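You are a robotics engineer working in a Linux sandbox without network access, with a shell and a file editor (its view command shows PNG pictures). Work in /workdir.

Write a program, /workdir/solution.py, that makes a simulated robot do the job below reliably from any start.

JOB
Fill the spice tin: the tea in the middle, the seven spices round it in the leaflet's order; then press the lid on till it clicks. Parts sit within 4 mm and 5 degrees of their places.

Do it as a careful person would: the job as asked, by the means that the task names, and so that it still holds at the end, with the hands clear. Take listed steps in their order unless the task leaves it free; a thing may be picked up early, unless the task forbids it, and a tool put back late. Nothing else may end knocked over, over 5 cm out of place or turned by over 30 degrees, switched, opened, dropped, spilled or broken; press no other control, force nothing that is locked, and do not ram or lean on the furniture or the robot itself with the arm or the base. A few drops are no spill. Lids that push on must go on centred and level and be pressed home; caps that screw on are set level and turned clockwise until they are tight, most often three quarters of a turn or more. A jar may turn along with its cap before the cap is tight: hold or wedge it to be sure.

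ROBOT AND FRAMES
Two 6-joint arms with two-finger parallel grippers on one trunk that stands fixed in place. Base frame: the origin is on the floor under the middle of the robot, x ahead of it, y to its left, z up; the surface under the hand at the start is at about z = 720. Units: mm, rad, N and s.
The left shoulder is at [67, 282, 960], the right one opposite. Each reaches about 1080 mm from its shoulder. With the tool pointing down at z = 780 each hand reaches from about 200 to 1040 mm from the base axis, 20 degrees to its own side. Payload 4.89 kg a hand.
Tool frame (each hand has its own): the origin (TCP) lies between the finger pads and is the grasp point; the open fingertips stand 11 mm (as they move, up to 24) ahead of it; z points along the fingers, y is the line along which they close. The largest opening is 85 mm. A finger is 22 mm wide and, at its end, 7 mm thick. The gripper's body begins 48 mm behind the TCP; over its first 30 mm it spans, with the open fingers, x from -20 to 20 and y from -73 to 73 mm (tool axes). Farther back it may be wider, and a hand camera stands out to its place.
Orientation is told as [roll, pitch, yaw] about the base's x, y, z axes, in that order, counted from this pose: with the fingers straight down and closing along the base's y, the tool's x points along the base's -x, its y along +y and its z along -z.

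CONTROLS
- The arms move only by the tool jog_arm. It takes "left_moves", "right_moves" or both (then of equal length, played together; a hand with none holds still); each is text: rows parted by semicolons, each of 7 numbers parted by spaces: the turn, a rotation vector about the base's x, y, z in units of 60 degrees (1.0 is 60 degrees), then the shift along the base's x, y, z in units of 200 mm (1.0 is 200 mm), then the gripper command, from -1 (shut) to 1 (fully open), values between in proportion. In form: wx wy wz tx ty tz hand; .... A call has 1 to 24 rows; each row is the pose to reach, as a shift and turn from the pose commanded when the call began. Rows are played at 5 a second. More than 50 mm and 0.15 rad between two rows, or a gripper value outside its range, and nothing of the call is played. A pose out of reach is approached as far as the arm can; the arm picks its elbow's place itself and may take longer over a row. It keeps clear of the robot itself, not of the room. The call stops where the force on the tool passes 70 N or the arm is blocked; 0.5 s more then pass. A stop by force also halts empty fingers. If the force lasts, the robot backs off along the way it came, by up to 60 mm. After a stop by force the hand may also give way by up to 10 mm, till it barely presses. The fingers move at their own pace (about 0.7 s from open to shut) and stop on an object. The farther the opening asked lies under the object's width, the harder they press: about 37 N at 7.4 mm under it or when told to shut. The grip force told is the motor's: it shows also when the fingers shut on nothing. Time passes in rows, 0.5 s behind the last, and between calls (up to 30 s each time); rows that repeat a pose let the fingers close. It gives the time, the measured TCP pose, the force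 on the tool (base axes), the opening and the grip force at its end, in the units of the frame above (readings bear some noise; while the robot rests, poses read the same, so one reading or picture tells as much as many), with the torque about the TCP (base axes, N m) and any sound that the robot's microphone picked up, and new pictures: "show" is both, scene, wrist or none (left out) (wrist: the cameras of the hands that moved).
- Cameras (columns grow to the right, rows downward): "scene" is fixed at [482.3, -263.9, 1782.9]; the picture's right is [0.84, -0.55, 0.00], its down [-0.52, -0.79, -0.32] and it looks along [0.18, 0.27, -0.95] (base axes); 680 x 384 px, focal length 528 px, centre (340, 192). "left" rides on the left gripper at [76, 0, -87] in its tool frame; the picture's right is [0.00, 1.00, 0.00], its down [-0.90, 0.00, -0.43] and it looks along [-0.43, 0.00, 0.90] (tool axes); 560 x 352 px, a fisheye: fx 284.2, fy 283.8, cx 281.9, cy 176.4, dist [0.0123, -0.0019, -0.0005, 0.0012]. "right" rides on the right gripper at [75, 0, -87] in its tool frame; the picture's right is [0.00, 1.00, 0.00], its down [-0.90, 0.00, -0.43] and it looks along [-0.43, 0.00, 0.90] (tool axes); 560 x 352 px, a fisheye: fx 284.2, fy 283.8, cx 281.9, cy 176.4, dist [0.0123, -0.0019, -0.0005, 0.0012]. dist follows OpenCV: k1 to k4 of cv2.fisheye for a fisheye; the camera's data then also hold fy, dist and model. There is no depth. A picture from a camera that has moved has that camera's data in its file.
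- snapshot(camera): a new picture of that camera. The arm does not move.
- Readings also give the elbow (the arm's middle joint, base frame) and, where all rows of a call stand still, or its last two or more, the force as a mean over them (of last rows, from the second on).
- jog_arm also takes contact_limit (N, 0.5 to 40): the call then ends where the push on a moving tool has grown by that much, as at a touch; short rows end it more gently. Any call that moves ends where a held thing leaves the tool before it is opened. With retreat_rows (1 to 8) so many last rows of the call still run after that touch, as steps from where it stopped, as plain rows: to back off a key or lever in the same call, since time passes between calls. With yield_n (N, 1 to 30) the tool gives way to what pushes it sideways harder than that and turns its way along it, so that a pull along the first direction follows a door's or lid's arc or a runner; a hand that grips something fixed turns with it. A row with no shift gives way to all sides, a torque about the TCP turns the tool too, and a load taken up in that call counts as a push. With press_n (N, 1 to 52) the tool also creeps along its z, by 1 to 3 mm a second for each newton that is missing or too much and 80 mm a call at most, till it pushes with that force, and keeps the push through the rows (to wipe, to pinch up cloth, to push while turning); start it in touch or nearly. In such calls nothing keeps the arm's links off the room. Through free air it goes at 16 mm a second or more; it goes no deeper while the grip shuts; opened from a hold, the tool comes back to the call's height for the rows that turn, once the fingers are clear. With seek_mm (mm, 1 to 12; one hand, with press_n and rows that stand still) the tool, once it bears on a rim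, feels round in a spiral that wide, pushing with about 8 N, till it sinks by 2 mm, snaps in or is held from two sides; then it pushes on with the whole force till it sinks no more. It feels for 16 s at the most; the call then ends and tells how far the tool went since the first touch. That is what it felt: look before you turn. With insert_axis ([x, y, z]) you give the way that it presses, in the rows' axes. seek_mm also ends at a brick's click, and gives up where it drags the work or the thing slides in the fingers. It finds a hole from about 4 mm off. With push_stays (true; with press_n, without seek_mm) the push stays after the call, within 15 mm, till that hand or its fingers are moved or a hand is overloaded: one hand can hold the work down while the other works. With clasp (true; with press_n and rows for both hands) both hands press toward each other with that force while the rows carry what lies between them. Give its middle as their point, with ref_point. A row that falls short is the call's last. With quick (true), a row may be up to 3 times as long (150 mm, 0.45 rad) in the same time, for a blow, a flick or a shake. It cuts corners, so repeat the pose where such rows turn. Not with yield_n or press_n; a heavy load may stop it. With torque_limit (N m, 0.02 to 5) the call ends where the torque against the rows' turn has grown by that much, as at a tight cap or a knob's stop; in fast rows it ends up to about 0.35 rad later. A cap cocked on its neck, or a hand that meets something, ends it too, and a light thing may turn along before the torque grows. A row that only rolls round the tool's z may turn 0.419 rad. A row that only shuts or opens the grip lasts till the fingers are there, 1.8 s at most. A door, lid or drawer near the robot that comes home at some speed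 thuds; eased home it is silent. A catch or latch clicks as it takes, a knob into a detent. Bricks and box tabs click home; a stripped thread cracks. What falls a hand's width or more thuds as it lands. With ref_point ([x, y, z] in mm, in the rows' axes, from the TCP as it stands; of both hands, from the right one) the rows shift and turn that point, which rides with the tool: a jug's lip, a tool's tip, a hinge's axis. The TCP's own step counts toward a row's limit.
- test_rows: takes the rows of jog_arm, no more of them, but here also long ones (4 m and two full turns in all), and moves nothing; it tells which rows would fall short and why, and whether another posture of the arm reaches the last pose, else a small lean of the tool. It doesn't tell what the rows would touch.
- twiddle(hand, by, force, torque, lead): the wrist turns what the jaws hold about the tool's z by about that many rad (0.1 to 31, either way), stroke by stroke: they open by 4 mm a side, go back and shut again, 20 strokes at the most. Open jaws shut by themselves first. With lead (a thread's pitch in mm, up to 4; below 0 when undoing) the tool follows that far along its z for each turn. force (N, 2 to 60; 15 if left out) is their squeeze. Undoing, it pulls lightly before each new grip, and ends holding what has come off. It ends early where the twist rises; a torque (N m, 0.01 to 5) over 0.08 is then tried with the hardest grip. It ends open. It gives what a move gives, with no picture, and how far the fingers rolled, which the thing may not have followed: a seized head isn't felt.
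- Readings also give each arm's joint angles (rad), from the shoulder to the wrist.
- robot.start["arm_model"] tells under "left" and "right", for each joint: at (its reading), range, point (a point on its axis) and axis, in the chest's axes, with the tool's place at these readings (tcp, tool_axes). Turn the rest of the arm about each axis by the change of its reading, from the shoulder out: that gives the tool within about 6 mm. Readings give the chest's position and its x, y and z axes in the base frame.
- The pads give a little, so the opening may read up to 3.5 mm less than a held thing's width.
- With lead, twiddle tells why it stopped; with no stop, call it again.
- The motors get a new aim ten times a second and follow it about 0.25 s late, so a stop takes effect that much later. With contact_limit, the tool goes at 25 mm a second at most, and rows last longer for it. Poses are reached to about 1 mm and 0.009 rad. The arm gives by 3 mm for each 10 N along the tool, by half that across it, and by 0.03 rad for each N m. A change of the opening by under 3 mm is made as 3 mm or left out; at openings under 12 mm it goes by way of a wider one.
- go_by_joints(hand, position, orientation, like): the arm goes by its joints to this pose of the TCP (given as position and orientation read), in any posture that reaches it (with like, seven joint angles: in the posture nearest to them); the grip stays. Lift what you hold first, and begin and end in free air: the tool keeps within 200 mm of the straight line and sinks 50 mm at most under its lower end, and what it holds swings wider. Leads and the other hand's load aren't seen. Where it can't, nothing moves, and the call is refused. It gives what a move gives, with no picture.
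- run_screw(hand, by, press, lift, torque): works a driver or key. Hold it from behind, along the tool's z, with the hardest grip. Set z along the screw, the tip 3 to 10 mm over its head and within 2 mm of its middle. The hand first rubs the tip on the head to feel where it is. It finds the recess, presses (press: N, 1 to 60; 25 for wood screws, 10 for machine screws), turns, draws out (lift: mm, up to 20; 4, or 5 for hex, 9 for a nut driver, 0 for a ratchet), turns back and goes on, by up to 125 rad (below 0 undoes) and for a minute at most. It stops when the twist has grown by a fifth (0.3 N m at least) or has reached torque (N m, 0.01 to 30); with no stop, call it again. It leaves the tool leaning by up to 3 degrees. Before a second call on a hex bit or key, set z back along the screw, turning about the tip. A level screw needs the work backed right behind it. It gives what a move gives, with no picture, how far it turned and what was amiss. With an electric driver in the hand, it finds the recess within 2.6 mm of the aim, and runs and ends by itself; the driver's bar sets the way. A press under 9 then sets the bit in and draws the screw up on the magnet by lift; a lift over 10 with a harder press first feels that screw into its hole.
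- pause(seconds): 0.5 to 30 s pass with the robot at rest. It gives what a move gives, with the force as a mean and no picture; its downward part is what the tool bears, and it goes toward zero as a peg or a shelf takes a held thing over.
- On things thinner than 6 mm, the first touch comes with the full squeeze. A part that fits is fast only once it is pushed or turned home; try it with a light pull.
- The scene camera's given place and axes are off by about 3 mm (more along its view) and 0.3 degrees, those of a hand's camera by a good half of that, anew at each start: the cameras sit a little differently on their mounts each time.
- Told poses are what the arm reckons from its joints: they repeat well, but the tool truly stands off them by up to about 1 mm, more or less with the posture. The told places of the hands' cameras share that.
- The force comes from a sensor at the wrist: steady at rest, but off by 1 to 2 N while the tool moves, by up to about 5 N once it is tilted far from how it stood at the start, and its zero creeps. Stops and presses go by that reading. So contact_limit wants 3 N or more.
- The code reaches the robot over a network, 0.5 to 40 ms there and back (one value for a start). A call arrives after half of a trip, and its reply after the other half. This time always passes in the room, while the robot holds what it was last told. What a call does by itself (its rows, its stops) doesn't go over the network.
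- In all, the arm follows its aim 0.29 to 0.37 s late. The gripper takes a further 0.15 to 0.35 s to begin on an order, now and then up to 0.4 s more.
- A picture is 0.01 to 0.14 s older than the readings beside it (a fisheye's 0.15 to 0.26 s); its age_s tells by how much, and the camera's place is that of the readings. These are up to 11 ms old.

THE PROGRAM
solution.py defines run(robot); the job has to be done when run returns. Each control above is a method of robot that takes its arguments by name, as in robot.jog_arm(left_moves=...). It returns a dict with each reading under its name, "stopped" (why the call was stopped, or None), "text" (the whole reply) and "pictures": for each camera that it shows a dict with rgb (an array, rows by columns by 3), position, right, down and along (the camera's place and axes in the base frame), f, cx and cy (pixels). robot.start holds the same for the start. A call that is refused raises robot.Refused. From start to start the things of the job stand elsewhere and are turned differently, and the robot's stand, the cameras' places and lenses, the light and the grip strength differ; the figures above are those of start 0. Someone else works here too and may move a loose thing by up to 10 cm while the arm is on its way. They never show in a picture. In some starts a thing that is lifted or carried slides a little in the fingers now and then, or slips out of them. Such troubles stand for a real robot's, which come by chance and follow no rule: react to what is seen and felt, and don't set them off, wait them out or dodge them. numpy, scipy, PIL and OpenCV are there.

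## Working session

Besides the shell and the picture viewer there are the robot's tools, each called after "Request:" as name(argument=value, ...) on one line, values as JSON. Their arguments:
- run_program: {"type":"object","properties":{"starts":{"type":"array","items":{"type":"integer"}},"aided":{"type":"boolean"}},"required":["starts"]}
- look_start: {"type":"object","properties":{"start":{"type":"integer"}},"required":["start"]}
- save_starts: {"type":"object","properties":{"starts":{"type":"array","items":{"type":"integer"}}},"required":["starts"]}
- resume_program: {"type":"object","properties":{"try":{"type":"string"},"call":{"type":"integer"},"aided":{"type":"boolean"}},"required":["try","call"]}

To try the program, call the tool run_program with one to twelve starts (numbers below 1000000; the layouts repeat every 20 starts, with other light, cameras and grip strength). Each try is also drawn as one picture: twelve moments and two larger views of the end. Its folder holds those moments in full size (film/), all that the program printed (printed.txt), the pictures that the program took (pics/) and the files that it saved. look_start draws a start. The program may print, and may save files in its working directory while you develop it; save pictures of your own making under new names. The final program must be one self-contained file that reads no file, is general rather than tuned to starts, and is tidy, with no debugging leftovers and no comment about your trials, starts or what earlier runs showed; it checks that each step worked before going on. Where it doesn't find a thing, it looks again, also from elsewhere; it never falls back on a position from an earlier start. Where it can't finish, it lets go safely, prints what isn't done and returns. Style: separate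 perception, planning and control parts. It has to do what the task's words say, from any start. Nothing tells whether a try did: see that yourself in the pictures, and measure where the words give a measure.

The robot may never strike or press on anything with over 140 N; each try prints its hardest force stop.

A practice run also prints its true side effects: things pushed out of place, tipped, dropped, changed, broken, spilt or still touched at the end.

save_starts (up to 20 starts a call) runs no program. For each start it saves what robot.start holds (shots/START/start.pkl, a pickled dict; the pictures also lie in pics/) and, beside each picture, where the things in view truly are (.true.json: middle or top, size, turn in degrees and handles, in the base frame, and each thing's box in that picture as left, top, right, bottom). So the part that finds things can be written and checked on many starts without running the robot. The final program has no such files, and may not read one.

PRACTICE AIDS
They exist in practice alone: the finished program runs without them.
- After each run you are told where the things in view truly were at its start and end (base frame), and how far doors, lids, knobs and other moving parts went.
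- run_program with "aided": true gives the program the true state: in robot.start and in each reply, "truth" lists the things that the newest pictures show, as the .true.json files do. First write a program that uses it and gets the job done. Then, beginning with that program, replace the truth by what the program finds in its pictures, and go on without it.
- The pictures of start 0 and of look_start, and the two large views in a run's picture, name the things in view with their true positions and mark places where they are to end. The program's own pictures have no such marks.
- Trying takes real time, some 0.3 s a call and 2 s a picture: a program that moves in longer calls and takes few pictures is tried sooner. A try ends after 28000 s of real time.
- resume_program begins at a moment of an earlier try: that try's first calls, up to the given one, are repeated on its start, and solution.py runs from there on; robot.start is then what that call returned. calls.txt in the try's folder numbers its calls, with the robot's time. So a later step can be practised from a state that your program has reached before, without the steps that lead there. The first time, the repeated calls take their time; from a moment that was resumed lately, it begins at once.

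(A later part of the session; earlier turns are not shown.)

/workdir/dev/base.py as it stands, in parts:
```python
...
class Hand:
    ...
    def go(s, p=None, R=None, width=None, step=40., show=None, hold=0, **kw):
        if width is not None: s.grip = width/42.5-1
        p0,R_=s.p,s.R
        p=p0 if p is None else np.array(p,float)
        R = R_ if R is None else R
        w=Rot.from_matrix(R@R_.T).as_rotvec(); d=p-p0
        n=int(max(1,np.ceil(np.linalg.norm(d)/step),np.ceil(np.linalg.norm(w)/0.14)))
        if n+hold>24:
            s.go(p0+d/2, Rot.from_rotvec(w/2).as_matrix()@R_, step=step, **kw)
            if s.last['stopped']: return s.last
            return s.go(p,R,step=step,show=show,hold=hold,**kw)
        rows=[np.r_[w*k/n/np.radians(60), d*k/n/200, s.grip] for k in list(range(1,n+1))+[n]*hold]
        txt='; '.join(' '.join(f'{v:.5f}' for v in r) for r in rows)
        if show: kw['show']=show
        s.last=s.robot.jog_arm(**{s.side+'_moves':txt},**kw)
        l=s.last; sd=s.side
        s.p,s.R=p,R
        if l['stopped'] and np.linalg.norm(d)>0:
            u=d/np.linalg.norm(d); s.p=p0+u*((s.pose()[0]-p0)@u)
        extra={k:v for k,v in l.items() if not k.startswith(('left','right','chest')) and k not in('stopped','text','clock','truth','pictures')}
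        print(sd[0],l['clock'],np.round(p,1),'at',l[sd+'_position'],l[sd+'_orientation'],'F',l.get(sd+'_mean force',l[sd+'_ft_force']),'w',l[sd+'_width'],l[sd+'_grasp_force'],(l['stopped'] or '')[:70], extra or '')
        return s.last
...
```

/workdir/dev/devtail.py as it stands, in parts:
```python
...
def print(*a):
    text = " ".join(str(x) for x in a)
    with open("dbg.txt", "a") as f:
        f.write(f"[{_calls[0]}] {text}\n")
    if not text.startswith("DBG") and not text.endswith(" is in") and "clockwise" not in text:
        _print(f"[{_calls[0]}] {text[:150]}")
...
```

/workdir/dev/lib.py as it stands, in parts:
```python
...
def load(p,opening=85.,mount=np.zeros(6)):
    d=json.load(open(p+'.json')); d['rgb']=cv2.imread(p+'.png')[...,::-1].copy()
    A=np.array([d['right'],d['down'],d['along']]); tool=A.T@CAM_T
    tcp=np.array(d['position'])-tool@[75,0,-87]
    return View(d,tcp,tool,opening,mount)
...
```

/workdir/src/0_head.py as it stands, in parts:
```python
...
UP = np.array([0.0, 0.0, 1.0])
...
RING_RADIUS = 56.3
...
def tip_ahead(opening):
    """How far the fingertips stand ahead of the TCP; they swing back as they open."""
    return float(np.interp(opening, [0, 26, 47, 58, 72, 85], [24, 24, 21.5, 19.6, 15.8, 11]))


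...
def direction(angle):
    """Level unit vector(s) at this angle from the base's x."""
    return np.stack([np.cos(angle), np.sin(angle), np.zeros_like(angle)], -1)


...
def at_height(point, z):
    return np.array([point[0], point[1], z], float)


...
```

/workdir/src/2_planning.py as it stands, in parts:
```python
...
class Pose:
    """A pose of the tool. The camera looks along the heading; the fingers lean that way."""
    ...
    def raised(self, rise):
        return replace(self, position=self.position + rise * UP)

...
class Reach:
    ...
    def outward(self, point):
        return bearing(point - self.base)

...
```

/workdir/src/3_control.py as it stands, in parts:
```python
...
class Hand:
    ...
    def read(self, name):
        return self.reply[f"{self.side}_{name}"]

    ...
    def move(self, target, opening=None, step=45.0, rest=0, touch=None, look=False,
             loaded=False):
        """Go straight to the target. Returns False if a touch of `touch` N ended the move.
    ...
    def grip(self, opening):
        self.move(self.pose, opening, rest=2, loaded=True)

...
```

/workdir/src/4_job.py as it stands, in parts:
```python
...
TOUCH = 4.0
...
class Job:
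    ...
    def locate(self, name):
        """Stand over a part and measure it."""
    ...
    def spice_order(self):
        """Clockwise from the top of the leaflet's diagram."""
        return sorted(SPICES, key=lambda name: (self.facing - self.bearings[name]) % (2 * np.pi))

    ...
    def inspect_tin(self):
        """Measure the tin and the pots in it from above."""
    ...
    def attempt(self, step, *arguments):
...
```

```bash
cd /workdir; cat src/4_job.py; cat dev/build.sh dev/devtail.py dev/ed.py
```

```text
# ======================================================================================
# The job
# ======================================================================================

HIGH = 310.0        # over the table: clear of all that stands on it
LOOK_HEIGHT = 95.0  # of the TCP over the part that is looked at
CARRY_STEP = 28.0
TOUCH = 4.0
SEAT_TOLERANCE = 3.0
PRESS_HOME = 25.0
PRESS_LIMIT = 50.0
ATTEMPTS = 6


class Job:
    def __init__(self, robot):
        self.robot = robot
        self.hand = Hand(robot, "right")
        self.reach = Reach(robot.start, "right")
        self.table_z = TABLE_Z
        self.calibrated = False
        self.facing = None
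        self.bearings = {}
        self.parts = {}
        self.seated = []
        self.tin_known = False
        self.hold = None
        self.taken_at = None
        self.view = None
        self.lid_shut = False

    # ---- looking ---------------------------------------------------------------------

    def look(self, pose, opening=None):
        if pose is None:
            raise Setback("there is no place to look from")
        if self.hold:
            self.view = self.hand.look(pose, step=CARRY_STEP)
        else:
            self.view = self.hand.look(pose, opening or FULL_OPENING)
        return self.view

    def rise_to(self, z):
        """Go straight up to this height, drawing back where the arm would not reach."""
        pose = self.hand.pose
        if pose.position[2] > z - 2:
            return
        inward = -direction(self.reach.outward(pose.position))
        for back in np.arange(0.0, 300.0, 10.0):
            target = replace(pose, position=at_height(pose.position + back * inward, z))
            if self.reach.attains(target):
                self.hand.move(target, step=CARRY_STEP if self.hold else 45.0)
                return

    def look_from_high(self, point):
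        self.rise_to(self.table_z + HIGH)
        return self.look(self.reach.viewpoint(at_height(point, self.table_z), HIGH,
                                              self.reach.outward(point)))

    def look_from_near(self, circle, swing=0.0):
        heading = self.reach.outward(circle.centre) if self.facing is None else self.facing
        rim = at_height(circle.centre, max(circle.centre[2], self.table_z + SPICE_POT.top))
        return self.look(self.reach.viewpoint(rim, LOOK_HEIGHT, heading + swing))

    def survey_points(self, near):
        """Points to look down on: round the last known place, then all over the arm's range."""
        if near is not None:
            yield near
        for out, angles in ((720, (35, 60, 10)), (560, (65, 35, 5)), (850, (15, 35, 55, -10))):
            for angle in angles:
                yield self.reach.base + out * direction(np.radians(angle))

    def note(self, view, names):
        """Record those of the named parts that the view shows clearly; returns their names."""
        found = {}
        spots = sightings(view, names, self.table_z)
        for name in names:
            for _, _, centre in [spot for spot in spots if spot[1] == name][:3]:
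                circle = recognise(view, name, Circle(SHAPES[name], centre), z_slack=8.0,
                                   reach=5 * view.pixel_size(centre), least_seen=0.5)
                if circle and abs(circle.centre[2] - centre[2]) < 12 and self.fits(name, circle):
                    found[name] = levelled(view, circle, self.levels(name, circle))
                    break
        self.parts.update(found)
        return list(found), spots

    def over_tin(self, circle):
        return "tin" in self.parts and apart(circle.centre, self.parts["tin"].centre) < 70

    def levels(self, name, circle):
        """The heights that a part's face has when it stands flat where it is."""
        if name in COLOURS and self.over_tin(circle):
            return [self.table_z + TIN.top - TIN_RIM_OVER_POTS]
        if name == "lid" and self.over_tin(circle):
            return [self.table_z + TIN.top + LID_OVER_RIM]
        return [self.table_z + circle.shape.top, self.table_z + circle.shape.height]

    def fits(self, name, circle):
        """Tell the tin from the lid: the empty tin is grey within, and they stand apart."""
        if name == "tin" and not self.seated:
            return np.abs(colour_features(circle.colour)[:2]).sum() < 0.035
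        return name != "lid" or not self.over_tin(circle)

    def search(self, name):
        """Find a part whose place is not known well, from more and more places."""
        if self.view and self.view.origin[2] < self.table_z + HIGH and self.note(
                self.view, [name])[0]:
            return self.parts[name]
        last = self.parts.get(name)
        inspected = []
        for point in self.survey_points(last.centre if last else None):
            found, spots = self.note(self.look_from_high(point), [name])
            if found and apart(self.parts[name].centre, self.view.origin) < 150:
                return self.parts[name]
            leads = [self.parts[name].centre] if found else [
                centre for score, _, centre in spots[:2] if score > 0.6]
            for lead in leads:
                if all(apart(lead, other) > 30 for other in inspected):
                    inspected.append(lead)
                    if self.note(self.look_from_high(lead), [name])[0]:
                        return self.parts[name]
        raise Setback(f"the {name} is nowhere to be seen")

    def remeasure(self, view, name, **slacks):
        """Trace a part where it was last seen; None if it is no longer there."""
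        last = self.parts[name]
        circle = recognise(view, name, Circle(last.shape, last.centre), **slacks)
        if circle is None:
            return None
        if self.calibrated:
            circle = levelled(view, circle, self.levels(name, circle))
        self.parts[name] = circle
        return circle

    def locate(self, name):
        """Stand over a part and measure it."""
        if name not in self.parts:
            self.search(name)
        for _ in range(4):
            view = self.look_from_near(self.parts[name])
            if self.remeasure(view, name, reach=9.0, least_seen=0.5):
                return self.parts[name]
            print(f"the {name} is not where it was; looking for it")
            self.search(name)
        raise Setback(f"the {name} could not be measured")

    # ---- getting ready ---------------------------------------------------------------

    def park_other_arm(self):
        other = Hand(self.robot, "left")
        base = Reach(self.robot.start, "left").base
        other.move(other.pose.at(self.table_z + HIGH + 120))
        other.move(Pose(at_height(base + 415 * direction(0.35), self.table_z + HIGH + 220), 0.2))

    def calibrate(self):
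        """Look at the spice pots from several sides to learn how the camera sits."""
        self.note(self.look_from_high(next(self.survey_points(None))), list(SHAPES))
        if sum(name in self.parts for name in SPICES) < 4:
            for name in SPICES:
                if name not in self.parts:
                    self.search(name)
                    self.note(self.view, SPICES)
        middle = np.median([self.parts[n].centre for n in SPICES if n in self.parts], axis=0)
        outward = self.reach.outward(middle)
        self.look_from_high(middle)
        self.note(self.view, SPICES)
        observations = []
        for swing, height, lean in ((0.0, 160, 0.0), (-1.3, 130, 0.0), (0.0, 120, 0.4),
                                    (1.3, 130, 0.0)):
            pose = self.reach.viewpoint(middle, height, outward + swing, ahead=15 - 110 * lean)
            view = self.look(pose and replace(pose, lean=max(lean, pose.lean)))
            lost = [name for name in SPICES if name not in self.parts
                    or not self.remeasure(view, name, reach=8.0, least_seen=0.5)]
            if not observations:
                lost = set(lost) - set(self.note(view, lost)[0])
            observations += [(view, name, self.parts[name]) for name in SPICES if name not in lost]
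        if len({id(view) for view, _, _ in observations}) < 4 or len(observations) < 12:
            self.parts.clear()
            raise Setback("too few pots were seen to calibrate the camera")
        mount, rim_z, misfit = fit_mount(observations)
        if misfit > 0.35:
            raise Setback("the pots' pictures do not agree")
        self.hand.mount, self.table_z, self.calibrated = mount, rim_z - SPICE_POT.top, True
        print("DBG mount", mount[:3].round(2), np.degrees(mount[3:]).round(2), round(rim_z, 2), round(misfit, 3), len(observations))

    def read_leaflet(self):
        """Read the order from two places; the leaflet stands beyond the tin."""
        if "tin" not in self.parts:
            self.search("tin")
        tin = at_height(self.parts["tin"].centre, self.table_z + HIGH + 20)
        back = self.reach.outward(tin)
        self.rise_to(tin[2])
        readings = []
        for side, swing, lean in ((80, -0.1, 0.7), (-60, 0.3, 0.7), (10, 0.1, 0.7), (140, 0.1, 0.6),
                                  (-120, 0.0, 0.6), (0, 0.8, 0.6), (0, -0.8, 0.6)):
            place = tin + 20 * direction(back) + side * direction(back + np.pi / 2)
            pose = Pose(place, back + swing, lean)
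            view = self.look(pose) if self.reach.attains(pose) else None
            rays = view and read_diagram(view)
            if not rays:
                continue
            for earlier in readings:
                layout = (apart(earlier[0].origin, view.origin) > 50
                          and lay_out_diagram(earlier, (view, rays)))
                if layout:
                    self.bearings, self.facing = layout
                    print("the leaflet's order, clockwise:", ", ".join(self.spice_order()))
                    return
            readings.append((view, rays))
        self.parts.pop("tin")
        raise Setback("the leaflet could not be read")

    def spice_order(self):
        """Clockwise from the top of the leaflet's diagram."""
        return sorted(SPICES, key=lambda name: (self.facing - self.bearings[name]) % (2 * np.pi))

    # ---- the tin and what is in it ---------------------------------------------------

    def ring_turn(self):
        """How far the ring of pots stands turned from the leaflet's, as with a moved tin."""
        tin = self.parts["tin"].centre
        turns = [np.exp(1j * (bearing(self.parts[name].centre - tin) - self.bearings[name]))
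                 for name in self.seated if name != "tea"]
        return float(np.angle(np.sum(turns))) if turns else 0.0

    def seat(self, name):
        """Where the centre of this part's face belongs."""
        tin = self.parts["tin"].centre
        if name == "lid":
            return tin + LID_OVER_RIM * UP
        floor = tin - TIN_RIM_OVER_POTS * UP
        if name == "tea":
            return floor
        return floor + RING_RADIUS * direction(self.bearings[name] + self.ring_turn())

    def others(self, name):
        return [circle for other, circle in self.parts.items() if other != name]

    def inspect_tin(self):
        """Measure the tin and the pots in it from above."""
        before = self.parts["tin"].centre
        tin = self.locate("tin")
        shift = tin.centre - before
        for name in self.seated:
            self.parts[name] = replace(self.parts[name], centre=self.parts[name].centre + shift)
        lost = [name for name in self.seated
                if not self.remeasure(self.view, name, reach=4.0, z_slack=3.0)]
        if lost:
            self.note(self.view, lost)
        self.tin_known = True

    def offset_from_seat(self, name):
        return self.parts[name].centre - self.seat(name)

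    # ---- taking and setting down -----------------------------------------------------

    def carry_pose(self, centre, heading):
        z = self.table_z + TIN.top + CARRY_GAP + self.hold.shape.height
        return self.hold.pose_for(at_height(centre, z + 8 * (self.hold.shape is LID)), heading)

    def holding(self):
        return self.hold is not None and self.hand.opening > self.hold.width - 8.0

    def pick(self, name):
        for _ in range(3):
            part = self.locate(name)
            for other in self.parts:
                if other != name and apart(self.parts[other].centre, part.centre) < 100:
                    self.remeasure(self.view, other, reach=5.0, z_slack=2.0)
            grasp = plan_transfer(self.reach, part, self.seat(name), self.others(name), self.facing)
            if grasp is None:
                raise Setback(f"no way to take the {name} was found")
            view = self.look(grasp.pose.raised(45.0), grasp.opening)
            part = self.remeasure(view, name, reach=5.0, z_slack=2.0)
            if part:
                break
        else:
            raise Setback(f"the {name} does not stay in sight")
        pose = grasp.hold.pose_for(part.centre, grasp.pose.heading)
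        print("DBG pick", name, dbg(self, name, part.centre), round(part.support, 2), round(part.seen, 2), part.colour.round(), "head", round(np.degrees(pose.heading)), "lean", round(np.degrees(pose.lean), 1), grasp.opening)
        self.hand.move(pose.raised(45.0))
        if not self.hand.move(pose, step=5.0, touch=TOUCH, rest=1):
            print("DBG stop", (self.hand.position - pose.position).round(1), self.hand.opening, self.hand.read("ft_force"), self.hand.read("torque"), self.hand.reply["stopped"])
            raise Setback(f"the fingers met something on their way to the {name}")
        self.hand.grip(0.0)
        if abs(self.hand.opening - grasp.hold.width) > 4.0:
            self.hand.grip(grasp.opening)
            raise Setback(f"the fingers missed the {name}")
        offset = self.hand.axes.T @ (part.centre - self.hand.position)
        self.hold, self.taken_at = replace(grasp.hold, offset=offset * [1, 0, 1]), pose
        self.hand.move(self.carry_pose(part.centre, pose.heading), step=15.0)

    def check_hold(self, name, view):
        """See how the part lies in the fingers now; it may have slid."""
        if not self.holding():
            raise Setback(f"the {name} has left the fingers")
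        expected = self.hold.circle_in(view)
        circle = trace_held(view, expected)
        if circle is None:
            raise Setback(f"the {name} is not seen in the fingers")
        print("DBG hold", name, dbg(self, name, circle.centre), (view.tool.T @ (circle.centre - expected.centre)).round(1), round(np.degrees(self.hold.as_seen(view, circle).lean - self.hold.lean), 1), round(np.degrees(np.arcsin((view.tool.T @ circle.normal)[1])), 1), round(circle.support, 2), round(circle.seen, 2), self.hand.opening)
        seen = self.hold.as_seen(view, steadied(view, circle, expected))
        if abs(seen.lean - self.hold.lean) < (0.015 if name == "lid" else 0.035):
            seen = replace(seen, lean=self.hold.lean)
        self.hold = seen
        if name != "lid":
            view.hide(circle.corners())

    def follow_tin(self, view):
        """Correct the places of the tin and its pots by those of them that are in sight."""
        names, shifts, weights = ["tin"] + self.seated, [], []
        for name in names:
            last = self.parts[name]
            circle = trace(view, Circle(last.shape, last.centre), reach=4.0, z_slack=3.0,
                           least_seen=0.3)
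            if circle and (name == "tin" or colour_gap(circle.colour, name) < 2 * COLOUR_LIMIT):
                shifts.append(levelled(view, circle, [last.centre[2]]).centre - last.centre)
                weights.append(circle.seen ** 2)
        if not shifts or np.ptp(shifts, axis=0).max() > 4.0:
            raise Setback("the tin is not where it was")
        shift = at_height(np.average(shifts, axis=0, weights=weights), 0.0)
        print("DBG tin", shift.round(1), len(shifts), np.ptp(shifts, axis=0).round(1), dbg(self, "tin", self.parts["tin"].centre + shift))
        for name in names:
            self.parts[name] = replace(self.parts[name], centre=self.parts[name].centre + shift)

    def plan_setting_down(self, name):
        seat = self.seat(name)
        if name != "lid":
            pots = [self.parts[other] for other in self.seated]
            seat = roomiest(seat, self.hold.shape.radius, self.parts["tin"], pots)
        release = plan_release(self.reach, self.hold, seat, self.others(name), self.facing)
        if release is None:
            raise Setback(f"the {name}'s place is out of reach")
        return self.carry_pose(seat, release.pose.heading), release

    def hover(self, name):
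        """Bring the held part over its place, by what the camera shows there."""
        pose, _ = self.plan_setting_down(name)
        for _ in range(4):
            view = self.look(pose)
            self.check_hold(name, view)
            self.follow_tin(view)
            last, (pose, release) = pose, self.plan_setting_down(name)
            if apart(pose.position, last.position) < 4.0 and abs(pose.heading - last.heading) < 0.2:
                self.hand.move(pose, rest=1)
                return release
        raise Setback(f"the {name} could not be brought over its place")

    def lower(self, name, release, play):
        """Lower the held part; True once it is within `play` of where it is to be let go."""
        target = release.pose if release.sink else release.pose.raised(-1.5)
        self.hand.move(target, step=4.0, touch=TOUCH, rest=1)
        short = self.hand.position[2] - release.pose.position[2]
        print("DBG lower", name, "sink", round(release.sink, 1), "short", round(short, 1), "head", round(np.degrees(release.pose.heading)), (self.hand.position - release.pose.position).round(1))
        return short < play

    def set_down(self, name, play):
        for _ in range(3):
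            release = self.hover(name)
            top = self.hand.pose
            if self.lower(name, release, play):
                self.parts[name] = Circle(SHAPES[name], self.seat(name))
                self.let_go()
                return
            print(f"the {name} met something on its way down")
            self.hand.move(top, step=15.0)
        raise Setback(f"the {name} does not go into its place")

    def let_go(self):
        self.hand.grip(self.hold.width + RELEASE_PLAY)
        self.hold = None
        self.hand.move(self.hand.pose.raised(30.0), step=15.0)

    def put_back(self):
        """Set the held part down where it was taken."""
        above = self.taken_at.raised(65.0)
        self.rise_to(above.position[2])
        self.hand.move(above, step=CARRY_STEP)
        self.hand.move(self.taken_at.raised(-3.0), step=4.0, touch=TOUCH)
        self.let_go()

    def recover(self):
        """After a setback: hold nothing, and rise clear."""
        if self.holding():
            self.put_back()
        self.hold = None
        self.rise_to(self.table_z + SPICE_POT.top + LOOK_HEIGHT)

    # ---- the steps -------------------------------------------------------------------

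    def put_in(self, name):
        if not self.tin_known:
            self.inspect_tin()
        self.pick(name)
        self.set_down(name, play=3.0)
        self.inspect_tin()
        pot = self.remeasure(self.view, name, reach=5.0, z_slack=3.0)
        if pot is None:
            raise Setback(f"the {name} is not seen in its place")
        off = self.offset_from_seat(name)
        print("DBG seated", name, off.round(2), round(pot.support, 2), round(pot.seen, 2), dbg(self, name, pot.centre), "tin", dbg(self, "tin", self.parts["tin"].centre))
        if np.hypot(*off[:2]) > SEAT_TOLERANCE or off[2] > 5.0:
            raise Setback(f"the {name} is not seated")
        self.seated.append(name)
        print(f"the {name} is in")

    def put_lid_on(self):
        if not self.tin_known:
            self.inspect_tin()
        self.pick("lid")
        self.hand.clicks = 0
        self.set_down("lid", play=5.0)

    def press_lid(self):
        lid = self.locate("lid")
        print("DBG lid", (lid.centre - self.seat("lid")).round(2), round(lid.support, 2), dbg(self, "lid", lid.centre))
        knob = lid.centre + KNOB_TOP * UP
        pose = plan_press(self.reach, knob)
        if pose is None:
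            raise Setback("the lid's knob is out of reach")
        self.hand.move(pose.raised(25.0), opening=0.0, rest=3)
        unloaded = self.hand.upward_force
        if self.hand.move(pose.raised(-5.0), step=3.0, touch=TOUCH):
            raise Setback("the lid's knob was not felt")
        touched = self.hand.pose
        for depth in np.arange(2.0, 30.0, 2.0):
            self.hand.move(touched.raised(-depth), rest=2, loaded=True)
            force = self.hand.upward_force - unloaded
            print("DBG press", depth, round(force, 1), (self.hand.position - pose.position).round(1))
            if force > (PRESS_HOME if self.hand.clicks else PRESS_LIMIT):
                break
        self.hand.move(pose.raised(40.0), step=10.0)
        if not self.hand.clicks:
            raise Setback("the lid did not click")
        self.lid_shut = True
        lid = self.locate("lid")
        print("DBG lid", (lid.centre - self.seat("lid")).round(2), round(lid.support, 2), dbg(self, "lid", lid.centre))

    def attempt(self, step, *arguments):
        for _ in range(ATTEMPTS):
            try:
                return step(*arguments)
            except Setback as setback:
                print(f"setback: {setback}")
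                self.tin_known = False
                self.recover()
        raise Setback("too many setbacks")

    def do(self):
        self.attempt(self.park_other_arm)
        self.attempt(self.calibrate)
        self.attempt(self.read_leaflet)
        for name in ["tea"] + self.spice_order():
            self.attempt(self.put_in, name)
        print("DBG ring", {n: self.offset_from_seat(n)[:2].round(1).tolist() for n in self.seated})
        self.attempt(self.put_lid_on)
        self.attempt(self.press_lid)


def dbg(job, name, centre):  # DBG
    names = {"tin": "spice tin", "tea": "tea leaf pot", "lid": "window lid", "rose": "rose petal pot"}  # DBG
    truth = job.hand.reply.get("truth") or []  # DBG
    truth = truth.get("things", []) if isinstance(truth, dict) else truth  # DBG
    for thing in truth:  # DBG
        if thing["name"] == names.get(name, name + " pot"):  # DBG
            up = {"tin": 23, "lid": -6}.get(name, 19)  # DBG
            return "err" + str((centre - np.array(thing["centre"]) - up * UP).round(1).tolist()).replace(" ", "")  # DBG
    return str(centre.round(1).tolist()).replace(" ", "")  # DBG
# DBG
# DBG
def run(robot):
    job = Job(robot)
    try:
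        job.do()
        print("done: the tin is filled and its lid has clicked home")
    except Setback as setback:
        print(f"not done: {setback}")
    job.rise_to(job.table_z + HIGH)
#!/bin/bash
cd /workdir
if [ "$1" = clean ]; then
  cat src/[0-9]_*.py | grep -v 'print("DBG' | grep -v '# DBG' > solution.py
else
  cat src/[0-9]_*.py dev/devtail.py $1 > solution.py
fi
python -m pyflakes solution.py 2>/dev/null; python -c "import ast;ast.parse(open('solution.py').read())"
wc -l solution.py


_print = print
_calls = [0]
def print(*a):
    text = " ".join(str(x) for x in a)
    with open("dbg.txt", "a") as f:
        f.write(f"[{_calls[0]}] {text}\n")
    if not text.startswith("DBG") and not text.endswith(" is in") and "clockwise" not in text:
        _print(f"[{_calls[0]}] {text[:150]}")
_play0 = Hand._play
def _play1(self, poses, options):
    _calls[0] += 1
    return _play0(self, poses, options)
Hand._play = _play1
def sub(path, old, new, n=1):
    path='/workdir/src/'+{0:'0_head.py',1:'1_perception.py',2:'2_planning.py',3:'3_control.py',4:'4_job.py'}[path]
    s=open(path).read()
    assert s.count(old)>=1, (path, old)
    if n==1: assert s.count(old)==1, (path, old, s.count(old))
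    open(path,'w').write(s.replace(old,new))
```

```bash
cd /workdir; cat dev/finder.py dev/fall.py dev/exp_drop.py dev/t16.py dev/t17.py; ls runs | tail -40
```

```text
from scipy.ndimage import gaussian_filter
from scipy.optimize import minimize
class OutlineMatcher:
    """Tells how well a part in any pose fits the edges in several views of one site."""
    HALF = 260

    def __init__(self, views, site):
        self.site = site
        self.origins = [view.origin for view in views]
        grid = level_grid(site, 1.0, self.HALF)
        self.grains = [edge_grain(view, grid, SPREAD)[0] for view in views]
        self.blur(0)

    def blur(self, width):
        self.blurred = [gaussian_filter(g, width).astype(np.complex64) for g in self.grains]

    def score(self, part, shifts, spokes_count=16):
        """The fit of the part when moved by each of the level shifts."""
        spokes = part.spokes(spokes_count)
        around = np.cross(part.normal, spokes)
        R = part.shape.radius
        if part.shape is LID:
            curves = [(part.centre + r * spokes, around, part.normal) for r, _ in part.shape.edges]
        else:
            curves = [(part.centre + R * spokes, around, part.normal), (part.foot + R * spokes, around, -part.normal),
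                      (part.middle + R * spokes, np.tile(part.normal, (spokes_count, 1)), 0 * UP)]
        points = np.vstack([c[0] for c in curves]); tangents = np.vstack([c[1] for c in curves])
        faces = np.repeat([c[2] for c in curves], spokes_count, axis=0); walls = np.tile(spokes, (len(curves), 1))
        total = 0.0; count = 0
        flat = lambda v: (v[..., 0] + 1j * v[..., 1]).astype(np.complex64)
        for origin, grain in zip(self.origins, self.blurred):
            sight = unit(origin - part.middle - shifts.mean(0))
            shown = ((faces @ sight > 0.05) | (walls @ sight > -0.2)) & (points[:, 2] > part.middle[2] - LOWCUT)
            p, t = points[shown], tangents[shown]
            depth = (origin[2] - p[:, 2]).astype(np.float32)
            out = flat(p - origin) + flat(shifts)[:, None]
            along = flat(t) + out * (t[:, 2] / depth).astype(np.float32)
            at = out * ((origin[2] - self.site[2]) / depth).astype(np.float32) + flat(origin - self.site) + np.complex64(self.HALF * (1 + 1j))
            g = cv2.remap(grain.view(np.float32).reshape(*grain.shape, 2), np.ascontiguousarray(at).view(np.float32).reshape(*at.shape, 2), None, cv2.INTER_LINEAR).view(np.complex64)[..., 0]
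            total = total - (g * np.conj(along) / along).real.sum(1)
            count += shown.sum()
        return total / count
SPREAD=2.0; LOWCUT=12; BLUR=1.5

def find_fallen(views, shape, site, standing, table_z):
    m = OutlineMatcher(views, at_height(site, table_z + 35))
    m.blur(BLUR)
    shifts = level_grid(np.zeros(3), 4.0, 35).reshape(-1, 3)
    cands = []
    tilts = (0, 8, 16, 24, 32) if shape is LID else (0, 22, 45, 67, 90)
    step = np.radians(8 if shape is LID else 20)
    for tilt in np.radians(tilts):
        n = max(1, int(round(2 * np.pi * np.sin(tilt) / step)))
        for az in np.arange(n) * 2 * np.pi / n:
            if tilt > 1.5 and az >= np.pi: continue
            normal = np.sin(tilt) * direction(az) + np.cos(tilt) * UP
            low = shape.height / 2 * np.cos(tilt) + shape.radius * np.sin(tilt)
            for rest in (3, 12, 22, 32, 43):
                part = Circle(shape, at_height(site, table_z + rest + low) + shape.height / 2 * normal, normal)
                s = m.score(part, shifts)
                for o in standing:
                    s[np.linalg.norm(part.middle + shifts - o.middle, axis=1) < 30] = -1
                k = s.argmax()
                cands.append((s[k], replace(part, centre=part.centre + shifts[k])))
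    cands.sort(key=lambda c: -c[0])
    m.blur(0.7)
    res = []
    for s0, part in cands[:8]:
        side = part.spokes(4)[:2]
        def moved(x):
            normal = unit(part.normal + x[3:] @ side / shape.radius)
            return Circle(shape, part.middle + x[:3] + shape.height / 2 * normal, normal)
        r = minimize(lambda x: -m.score(moved(x), np.zeros((1, 3)), 36)[0], np.zeros(5), method="Nelder-Mead",
                     options={"initial_simplex": np.vstack([np.zeros(5), 3 * np.eye(5)]) - 0.5, "xatol": 0.2, "fatol": 0.002})
        res.append((-r.fun, s0, moved(r.x)))
    return sorted(res, key=lambda c: -c[0])
exec(open('/workdir/dev/lib.py').read())
import time
def cases(pattern='runs/022_start*'):
    for run in sorted(glob.glob(pattern)):
        for p in sorted(glob.glob(run+'/drop_*_3.json')):
            tag=p[:-7]; name=tag.split('_')[-1]
            views=[];T={}
            for q in sorted(glob.glob(tag+'_?.json')):
                d=json.load(open(q)); views.append(load(q[:-5],mount=np.array(d['mount'])))
                for x in d['truth']:
                    if x['name'] in TN: T[TN[x['name']]]=x
            yield tag,name,views,T,np.array(d['site']),d['table']


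import json, random
def fake_slip(job, name, share):
    """Carry toward the hover pose; let go at about that share of the way."""
    hand = job.hand
    pose, _ = job.plan_setting_down(name)
    start = hand.pose
    if share < 1:
        hand.move(start.toward(pose, share), step=CARRY_STEP)
    else:
        hand.move(pose, step=CARRY_STEP)
    hand.grip(job.hold.width + 14)
    job.hold = None
    return hand.position


def tour(job, site, tag):
    out = job.reach.outward(site)
    job.rise_to(job.table_z + 170)
    for k, swing in enumerate((-2.4, -1.6, -0.8, 0.0, 0.8, 1.6, 2.4)):
        h = out + swing
        for lean in (0.3, 0.15, 0.0):
            pose = Pose(at_height(site, job.table_z + 165) - 55 * direction(h), h, lean)
            if job.reach.attains(pose):
                view = job.look(pose)
                pic = job.hand.reply["pictures"]["right"]
                cv2.imwrite(f"{tag}_{k}.png", pic["rgb"][..., ::-1])
                t = job.hand.reply.get("truth")
                t = t.get("things", []) if isinstance(t, dict) else t
                json.dump({**{key: np.asarray(v).tolist() for key, v in pic.items() if key != "rgb"},
                           "truth": [x for x in t if "pot" in x["name"] or "tin" in x["name"] or "lid" in x["name"] or "tray" in x["name"]],
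                           "mount": job.hand.mount.tolist(), "table": job.table_z, "site": list(site)}, open(f"{tag}_{k}.json", "w"))
                break
    job.look(job.reach.viewpoint(at_height(site, job.table_z), 200, out))


def run(robot):
    job = Job(robot)
    rnd = random.Random(int(robot.start["right_position"][0] * 10 + robot.start["pictures"]["right"]["rgb"].sum()))
    job.attempt(job.park_other_arm); job.attempt(job.calibrate); job.attempt(job.read_leaflet)
    order = ["tea"] + job.spice_order()
    k = rnd.choice([1, 2, 3, 4, 5])
    for name in order[:k]:
        job.attempt(job.put_in, name)
    for i, name in enumerate(order[k:k + 3] + ["lid"]):
        try:
            job.pick(name)
            tin = job.parts["tin"].centre
            pose, _ = job.plan_setting_down(name)
            shares = np.linspace(0, 1, 101)
            d = np.array([apart(job.hand.pose.toward(pose, s).position, tin) for s in shares])
            want = [rnd.uniform(65, 115), rnd.uniform(10, 65), rnd.uniform(115, 250)][i] if name != "lid" else rnd.uniform(40, 190)
            share = shares[np.argmax(d <= max(want, d.min()))]
            site = fake_slip(job, name, share)
            tour(job, site, f"drop_{name}")
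            t = job.hand.reply.get("truth"); t = t.get("things", []) if isinstance(t, dict) else t
            x = [x for x in t if x["name"].startswith({"lid": "window"}.get(name, name))]
            print(name, "let go at r", round(apart(site, tin)), "->", [(round(apart(y["centre"], tin)), round(apart(y["centre"], site)), y["centre"][2], y["tilt"]) for y in x])
        except Setback as e:
            print("setback", name, e); job.recover()
exec(open('/workdir/dev/fall.py').read()); exec(open('/workdir/dev/finder.py').read())
for a in sys.argv[2:]: exec(a)
for tag,name,views,T,site,table in cases():
    if name not in T: continue
    if sys.argv[1]=='lying' and (name=='lid' or T[name]['tilt']<10): continue
    if sys.argv[1]=='lid' and name!='lid': continue
    if sys.argv[1]=='up' and (name=='lid' or T[name]['tilt']>=10): continue
    standing=[Circle(SHAPES[n],np.array(x['centre'])+19*UP) for n,x in T.items() if n in COLOURS and n!=name] if name!='lid' else []
    t=time.time(); res=find_fallen(views,SHAPES[name],site,standing,table)
    ref=lambda c: c.middle if name!='lid' else c.centre+6.5*c.normal
    err=[ref(c)-T[name]['centre'] for _,_,c in res]
    wrong=[round(float(r[0]),2) for r,e in zip(res,err) if np.linalg.norm(e)>7]
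    print(tag[9:],T[name]['tilt'],'->',round(np.degrees(res[0][2].tilt)),err[0].round(1),round(res[0][0],2),round(res[0][1],2),'wrong',wrong[:2],len(wrong),round(time.time()-t,1))
exec(open('/workdir/dev/fall.py').read()); exec(open('/workdir/dev/finder.py').read())
rows=[];store=[]
for tag,name,views,T,site,table in cases():
    if name not in T or name=='lid' or T[name]['tilt']<60: continue
    standing=[Circle(SHAPES[n],np.array(x['centre'])+19*UP) for n,x in T.items() if n in COLOURS and n!=name]
    part=find_fallen(views,SHAPES[name],site,standing,table)[0][2]
    store.append((tag,part.centre,part.normal))
    row=[]
    for end in (part,Circle(part.shape,part.foot,-part.normal)):
        up=unit(UP-end.normal*end.normal[2]); side=np.cross(up,end.normal)
        g=np.linspace(-28,28,84)
        pts=end.centre-g[:,None,None]*up+g[None,:,None]*side
        vs=sorted(views,key=lambda v:-unit(v.origin-end.centre)@end.normal)[:3]
        for v in vs:
            im=v.sample(pts)[0].astype(np.uint8).copy()
            if unit(v.origin-end.centre)@end.normal<0.15: im[:]=0
            cv2.circle(im,(42,42),35,(255,0,255)); row.append(cv2.resize(im,None,fx=1.5,fy=1.5)[...,::-1])
    rows+=row
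pickle.dump(store,open('/tmp/lying.pkl','wb'))
sheet(rows,6,'/tmp/s.png')
011_start0
011_start7
012_start0
013_start0
014_start0
015_start0
016_start0
016_start7
017_start0
018_start0
018_start7
019_start0
020_start1
020_start2
020_start3
020_start4
020_start5
020_start6
021_start10
021_start11
021_start12
021_start13
021_start14
021_start15
021_start16
021_start17
021_start18
021_start19
021_start8
021_start9
022_start20
022_start21
022_start22
022_start23
022_start24
022_start25
022_start27
022_start29
022_start31
022_start33
```

View /workdir/start0/pics/000_scene.png

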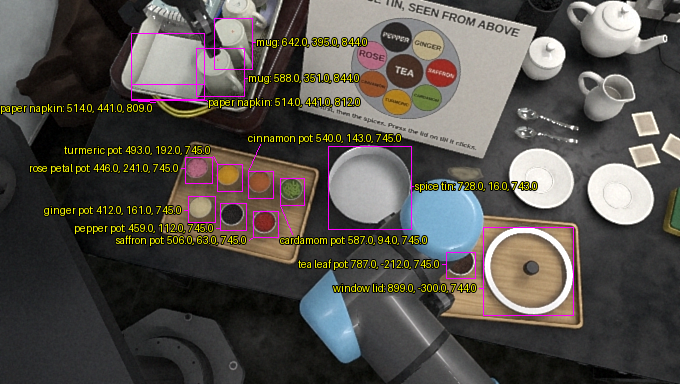

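```bash
cd /workdir; cat dev/lib.py; python3 - <<'E'
import json,glob
for s in (0,2,5,11):
    T={}
    for f in glob.glob(f'shots/{s}/pics/*.true.json'):
        d=json.load(open(f)); d=d.get('things',d) if isinstance(d,dict) else d
        for x in d: T[x['name']]=x
    print(s)
    for n,x in T.items():
        if s==0 or not 'pot' in n or 'tea' in n: print('  ',n,x.get('centre') or x.get('top'),x.get('size'),x.get('turn'))
E
```

```text
import sys, json, glob, pickle, os
exec(''.join(open(f).read() for f in sorted(glob.glob('/workdir/src/[0-9]_*.py'))))
np.set_printoptions(suppress=True,precision=2,linewidth=200)
R0 = np.diag([-1.0, 1.0, -1.0])
TN={'spice tin':'tin','tea leaf pot':'tea','window lid':'lid','rose petal pot':'rose',**{s+' pot':s for s in SPICES}}
CAM_T=np.array([[0,1,0],[-0.9021,0,-0.4315],[-0.4315,0,0.9021]])
def load(p,opening=85.,mount=np.zeros(6)):
    d=json.load(open(p+'.json')); d['rgb']=cv2.imread(p+'.png')[...,::-1].copy()
    A=np.array([d['right'],d['down'],d['along']]); tool=A.T@CAM_T
    tcp=np.array(d['position'])-tool@[75,0,-87]
    return View(d,tcp,tool,opening,mount)
def truth(s):
    T={}
    for c in ('scene','left','right'):
        for x in json.load(open(f'/workdir/shots/{s%20}/pics/000_{c}.true.json'))['things']:
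            if x['name'] in TN: T[TN[x['name']]]=np.array(x['centre'])
    return T
def draw(view,circles,sc=1):
    im=view.rgb.astype(np.uint8).copy(); im[view.free==0]=im[view.free==0]//2+np.array([0,0,70],np.uint8)
    im=cv2.resize(im,None,fx=sc,fy=sc,interpolation=cv2.INTER_CUBIC)
    for n,c in circles.items():
        if c is None: continue
        for u in view.project(view.origin+100*c.rays@view.axes): cv2.circle(im,tuple(np.round((u+.5)*sc-.5).astype(int)),0,(255,0,255),-1)
        cv2.putText(im,str(n)[:4],tuple(np.round(view.project(c.centre)*sc).astype(int)),0,.4,(0,255,255))
    return im[...,::-1]
def sheet(ims,cols,out='/workdir/dev/a.png'):
    ims=list(ims)
    while len(ims)%cols: ims.append(np.zeros_like(ims[0]))
    cv2.imwrite(out,np.vstack([np.hstack(ims[i:i+cols]) for i in range(0,len(ims),cols)]))
import re
def mount_of(run):
    l=[x for x in open(run+'/printed.txt') if 'DBG mount' in x][0]
    v=[float(x) for x in re.findall(r'-?\d+\.\d*',l)]
    return np.r_[v[:3],np.radians(v[3:6])],v[6]
0
   spice tin [728.0, 16.0, 743.0] [169.0, 169.0, 46.0] None
   turmeric pot [493.0, 192.0, 745.0] [47.0, 47.0, 38.0] None
   cardamom pot [587.0, 94.0, 745.0] [47.0, 47.0, 38.0] None
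   saffron pot [506.0, 63.0, 745.0] [47.0, 47.0, 38.0] None
   ginger pot [412.0, 161.0, 745.0] [47.0, 47.0, 38.0] None
   pepper pot [459.0, 112.0, 745.0] [47.0, 47.0, 38.0] None
   rose petal pot [446.0, 241.0, 745.0] [47.0, 47.0, 38.0] None
   cinnamon pot [540.0, 143.0, 745.0] [47.0, 47.0, 38.0] None
   tea leaf pot [787.0, -212.0, 745.0] [58.0, 58.0, 38.0] None
   window lid [899.0, -300.0, 744.0] [176.0, 176.0, 37.0] None
   mug [642.0, 395.0, 844.0] [98.0, 68.0, 80.0] None
   paper napkin [513.0, 442.0, 808.0] None None
2
   spice tin [652.0, -67.0, 743.0] [169.0, 169.0, 46.0] None
   tea leaf pot [754.0, -233.0, 745.0] [58.0, 58.0, 38.0] None
   window lid [857.0, -331.0, 744.0] [176.0, 176.0, 37.0] None
   mug [553.0, 316.0, 844.0] [98.0, 68.0, 80.0] None
   tea cup [724.0, 474.0, 836.0] [95.0, 70.0, 64.0] None
   serving tray [601.0, 460.0, 820.0] [277.0, 478.0, 40.0] None
   spice tin leaflet [853.0, 105.0, 853.0] [420.0, 193.0, 265.0] None
5
   spice tin [786.0, -32.0, 743.0] [169.0, 169.0, 46.0] None
   tea leaf pot [860.0, -234.0, 745.0] [58.0, 58.0, 38.0] None
   window lid [964.0, -331.0, 744.0] [176.0, 176.0, 37.0] None
   mug [712.0, 395.0, 844.0] [98.0, 68.0, 80.0] None
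   tea cup [772.0, 462.0, 836.0] [95.0, 70.0, 64.0] None
   paper napkin [584.0, 442.0, 808.0] None None
   serving tray [707.0, 495.0, 820.0] [277.0, 478.0, 40.0] None
11
   spice tin [840.0, 32.0, 743.0] [169.0, 169.0, 46.0] None
   tea leaf pot [931.0, -129.0, 745.0] [58.0, 58.0, 38.0] None
   window lid [1037.0, -224.0, 744.0] [176.0, 176.0, 37.0] None
   mug [783.0, 465.0, 844.0] [98.0, 68.0, 80.0] None
   paper napkin [655.0, 512.0, 808.0] None None
```

```bash
cd /workdir; cat > dev/exp_drag.py <<'E'


def truth_of(job, name):
    t = job.hand.reply.get("truth"); t = t.get("things", []) if isinstance(t, dict) else t
    names = {"tin": "spice tin", "tea": "tea leaf pot", "lid": "window lid", "rose": "rose petal pot"}
    return [(x["centre"], x.get("tilt")) for x in t if x["name"] == names.get(name, name + " pot")]


def drag(job, name, path, inside):
    hand = job.hand
    pot = job.parts[name]
    heading = job.reach.outward(pot.centre)
    if inside:
        wide = 2 * (np.sqrt((pot.shape.radius - 1.5) ** 2 - 11 ** 2) - 7)
        narrow = wide - 9
        pose = Pose(pot.centre + (tip_ahead(wide) - 5) * UP, heading)
        hand.move(pose.raised(25), narrow, rest=3)
        ok = hand.move(pose, step=3.0, touch=TOUCH)
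        hand.grip(wide)
        print("in", ok, round(wide, 1), hand.opening, hand.read("grasp_force"), hand.read("ft_force"))
    else:
        wide = 2 * pot.shape.radius - 12
        narrow = wide
        pose = Pose(pot.centre + (tip_ahead(wide) - 5) * UP, heading)
        hand.move(pose.raised(25), narrow, rest=3)
        ok = hand.move(pose, step=2.0, touch=TOUCH)
        hand.move(hand.pose.raised(-0.7), rest=2, loaded=True)
        print("on", ok, (hand.position - pose.position).round(1), hand.opening, hand.read("ft_force"))
    start = hand.pose
    for p in path:
        hand.move(replace(start, position=start.position + at_height(p - pot.centre, 0)), step=4.0, loaded=True)
    print("  dragged", hand.read("ft_force"))
    hand.grip(narrow)
    hand.move(hand.pose.raised(30), step=10.0)
    job.parts[name] = replace(pot, centre=at_height(path[-1], pot.centre[2]))
    job.inspect_tin()
    print("  off", (job.parts[name].centre - path[-1]).round(1), truth_of(job, name))


def run(robot):
    job = Job(robot)
    job.attempt(job.park_other_arm); job.attempt(job.calibrate); job.attempt(job.read_leaflet)
    order = ["tea"] + job.spice_order()
    job.attempt(job.put_in, "tea")
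    for name in ("tea",):
        pot = job.locate(name)
        pose = Pose(pot.centre + tip_ahead(0) * UP, job.reach.outward(pot.centre))
        job.hand.move(pose.raised(15), 0.0, rest=4)
        job.hand.move(pose.raised(-30), step=2.0, touch=TOUCH)
        print("depth", name, (job.hand.position - pose.position).round(1))
        job.hand.move(pose.raised(40))
    seat = job.seat("tea")
    for inside in (True, False):
        drag(job, "tea", [seat + [10, 8, 0]], inside)
        drag(job, "tea", [seat], inside)
    for name in order[1:3]:
        job.attempt(job.put_in, name)
    name = order[2]
    pot = job.locate(name)
    pose = Pose(pot.centre + tip_ahead(0) * UP, job.reach.outward(pot.centre))
    job.hand.move(pose.raised(15), 0.0, rest=4)
    job.hand.move(pose.raised(-30), step=2.0, touch=TOUCH)
    print("depth", name, (job.hand.position - pose.position).round(1))
    job.hand.move(pose.raised(40))
    job.inspect_tin()
    floor, b = job.seat("tea"), job.bearings[name]
    for inside in (True, False):
        drag(job, name, [floor + RING_RADIUS * direction(b - a) for a in np.linspace(0, 1, 6)], inside)
        drag(job, name, [floor + RING_RADIUS * direction(b - a) for a in np.linspace(1, 0, 6)], inside)
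E
dev/build.sh dev/exp_drag.py
```

```text
1486 solution.py
```

Request:
run_program(starts=[22,23], aided=true)

```text
start 22: the program crashed; ended at 296 s after 109 calls; force stops 0; side effects: none; picture: runs/023_start22/film.png
truly, at the start (base frame, mm): spice tin middle [652.0, -67.0, 743.0], turned 35.0 degrees; turmeric pot middle [439.0, 152.0, 745.0], turned -46.0 degrees; cardamom pot middle [534.0, 54.0, 745.0], turned 4.0 degrees; saffron pot middle [453.0, 23.0, 745.0], turned 54.0 degrees; ginger pot middle [358.0, 120.0, 745.0], turned 104.0 degrees; pepper pot middle [406.0, 71.0, 745.0], turned 154.0 degrees; rose petal pot middle [392.0, 200.0, 745.0], turned -156.0 degrees; cinnamon pot middle [487.0, 103.0, 745.0], turned -106.0 degrees; tea leaf pot middle [754.0, -233.0, 745.0], turned -54.0 degrees; window lid middle [857.0, -331.0, 744.0], turned -44.0 degrees; mug middle [606.0, 359.0, 844.0], turned -83.0 degrees; mug middle [553.0, 316.0, 844.0], turned -69.0 degrees; tea cup middle [666.0, 427.0, 836.0], turned -52.0 degrees; spice tin leaflet middle [853.0, 104.0, 853.0], turned -51.0 degrees; tea cup middle [724.0, 474.0, 836.0], turned -47.0 degrees; serving tray middle [601.0, 460.0, 820.0], turned -45.0 degrees
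truly, at the end (base frame, mm): spice tin middle [652.0, -67.0, 743.0], turned 35.0 degrees; turmeric pot middle [439.0, 152.0, 745.0], turned -46.0 degrees; cardamom pot middle [534.0, 54.0, 745.0], turned 4.0 degrees; saffron pot middle [453.0, 23.0, 745.0], turned 54.0 degrees; ginger pot middle [358.0, 120.0, 745.0], turned 104.0 degrees; pepper pot middle [406.0, 71.0, 745.0], turned 154.0 degrees; rose petal pot middle [392.0, 200.0, 745.0], turned -156.0 degrees; cinnamon pot middle [487.0, 103.0, 745.0], turned -106.0 degrees; tea leaf pot middle [681.0, -70.0, 753.0], turned 18.0 degrees; window lid middle [857.0, -331.0, 744.0], turned -44.0 degrees; lid tray middle [827.0, -302.0, 729.0], turned -44.0 degrees; peanut packet middle [629.0, 573.0, 848.0], turned -46.0 degrees; mixture packet middle [575.0, 532.0, 828.0], turned -137.0 degrees
[20] setback: the arm was stopped (stopped in row 8 (right hand): the held thing left the tool)
[23] the tea is not where it was; looking for it
[38] setback: the tea is nowhere to be seen
[40] the tea is not where it was; looking for it
[55] setback: the tea is nowhere to be seen
[57] the tea is not where it was; looking for it
[61] the tea is not where it was; looking for it
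[76] setback: the tea is nowhere to be seen
[78] the tea is not where it was; looking for it
[92] setback: the tea is nowhere to be seen
[94] the tea is not where it was; looking for it
[109] setback: the tea is nowhere to be seen
Traceback (most recent call last):
  File "solution.py", line 1461, in run
    job.attempt(job.put_in, "tea")
    ~~~~~~~~~~~^^^^^^^^^^^^^^^^^^^
  File "solution.py", line 1371, in attempt
    raise Setback("too many setbacks")
<run_path>.Setback: too many setbacks

start 23: the program ran to its end; ended at 251 s after 134 calls; force stops 0; side effects: none; picture: runs/023_start23/film.png
truly, at the start (base frame, mm): spice tin middle [665.0, -47.0, 743.0], turned -48.0 degrees; turmeric pot middle [458.0, 186.0, 745.0], turned -32.0 degrees; cardamom pot middle [573.0, 113.0, 745.0], turned 18.0 degrees; saffron pot middle [502.0, 64.0, 745.0], turned 68.0 degrees; ginger pot middle [386.0, 136.0, 745.0], turned 118.0 degrees; pepper pot middle [444.0, 100.0, 745.0], turned 168.0 degrees; rose petal pot middle [400.0, 222.0, 745.0], turned -142.0 degrees; cinnamon pot middle [515.0, 150.0, 745.0], turned -92.0 degrees; tea leaf pot middle [797.0, -197.0, 745.0], turned -53.0 degrees; window lid middle [902.0, -293.0, 744.0], turned -43.0 degrees; mug middle [642.0, 395.0, 844.0], turned -83.0 degrees; mug middle [588.0, 351.0, 844.0], turned -69.0 degrees; tea cup middle [701.0, 462.0, 836.0], turned -52.0 degrees; tea cup middle [759.0, 510.0, 836.0], turned -47.0 degrees; serving tray middle [636.0, 495.0, 820.0], turned -45.0 degrees; paper napkin middle [514.0, 441.0, 812.0], its own corners [[417.0, 441.0, 837.0], [512.0, 343.0, 834.0], [618.0, 449.0, 808.0], [521.0, 545.0, 808.0]], 100% lying open
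truly, at the end (base frame, mm): spice tin middle [666.0, -49.0, 743.0], turned -48.0 degrees; turmeric pot middle [458.0, 186.0, 745.0], turned -32.0 degrees; cardamom pot middle [573.0, 113.0, 745.0], turned 18.0 degrees; saffron pot middle [713.0, -80.0, 743.0], turned 2.0 degrees; ginger pot middle [719.0, -31.0, 743.0], turned 92.0 degrees; pepper pot middle [444.0, 100.0, 745.0], turned 168.0 degrees; rose petal pot middle [400.0, 222.0, 745.0], turned -142.0 degrees; cinnamon pot middle [515.0, 150.0, 745.0], turned -92.0 degrees; tea leaf pot middle [665.0, -49.0, 743.0], turned -53.0 degrees; window lid middle [902.0, -293.0, 744.0], turned -43.0 degrees; spice tin leaflet middle [884.0, 148.0, 853.0], turned -45.0 degrees; spice tray middle [465.0, 134.0, 729.0], turned -32.0 degrees; lid tray middle [871.0, -265.0, 729.0], turned -43.0 degrees; mug middle [588.0, 351.0, 844.0], turned -69.0 degrees; saucer middle [1047.0, -163.0, 729.0], turned -45.0 degrees
[28] depth tea [-0.3 -0.  -0.2]
[32] in False 36.4 36.8 0.0 [-0.4, -0.2, 0.2]
[33]   dragged [-1.1, 0.7, 0.0]
[36]   off [-10.5  -8.6   0. ] [([664.0, -47.0, 743.0], 0)]
[39] in False 36.4 36.8 0.0 [0.4, -0.2, -0.1]
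[40]   dragged [0.5, -0.2, -0.1]
[43]   off [-0.4 -0.1  0. ] [([664.0, -47.0, 743.0], 0)]
[46] on False [-0.  -0.2  4.9] 46.5 [-0.3, 0.0, 2.1]
[47]   dragged [-0.2, -1.7, 2.6]
[50]   off [ 0.3 -0.5  0. ] [([675.0, -39.0, 743.0], 0)]
[53] on False [0.4 0.1 5. ] 46.5 [-0.3, -0.1, 2.5]
[54]   dragged [2.1, 0.4, 1.9]
[57]   off [0.1 0.2 0. ] [([665.0, -47.0, 743.0], 0)]
[84] depth saffron [0.1 0.1 0.3]
[89] in False 24.1 24.1 0.0 [-0.7, 0.4, -0.2]
[95]   dragged [0.6, -0.2, -0.5]
[98]   off [46.4 25.3  0. ] [([712.0, -78.0, 743.0], 0)]
[101] in False 24.1 23.4 0.0 [1.1, -0.9, -1.0]
[107]   dragged [-0.6, 0.8, -1.2]
[110]   off [-0.7 -1.4  0. ] [([712.0, -78.0, 743.0], 0)]
[113] on False [ 0.1 -0.   9. ] 35.3 [0.2, 0.1, 2.0]
[119]   dragged [1.7, 0.4, 2.1]
[122]   off [45.2 22.8  0. ] [([711.0, -81.0, 743.0], 0)]
[125] on False [-0.2  0.2  9. ] 35.3 [0.0, -0.5, 2.0]
[131]   dragged [0.3, 0.5, -0.2]
[134]   off [ 0.1 -3.3  0. ] [([713.0, -80.0, 743.0], 0)]
```

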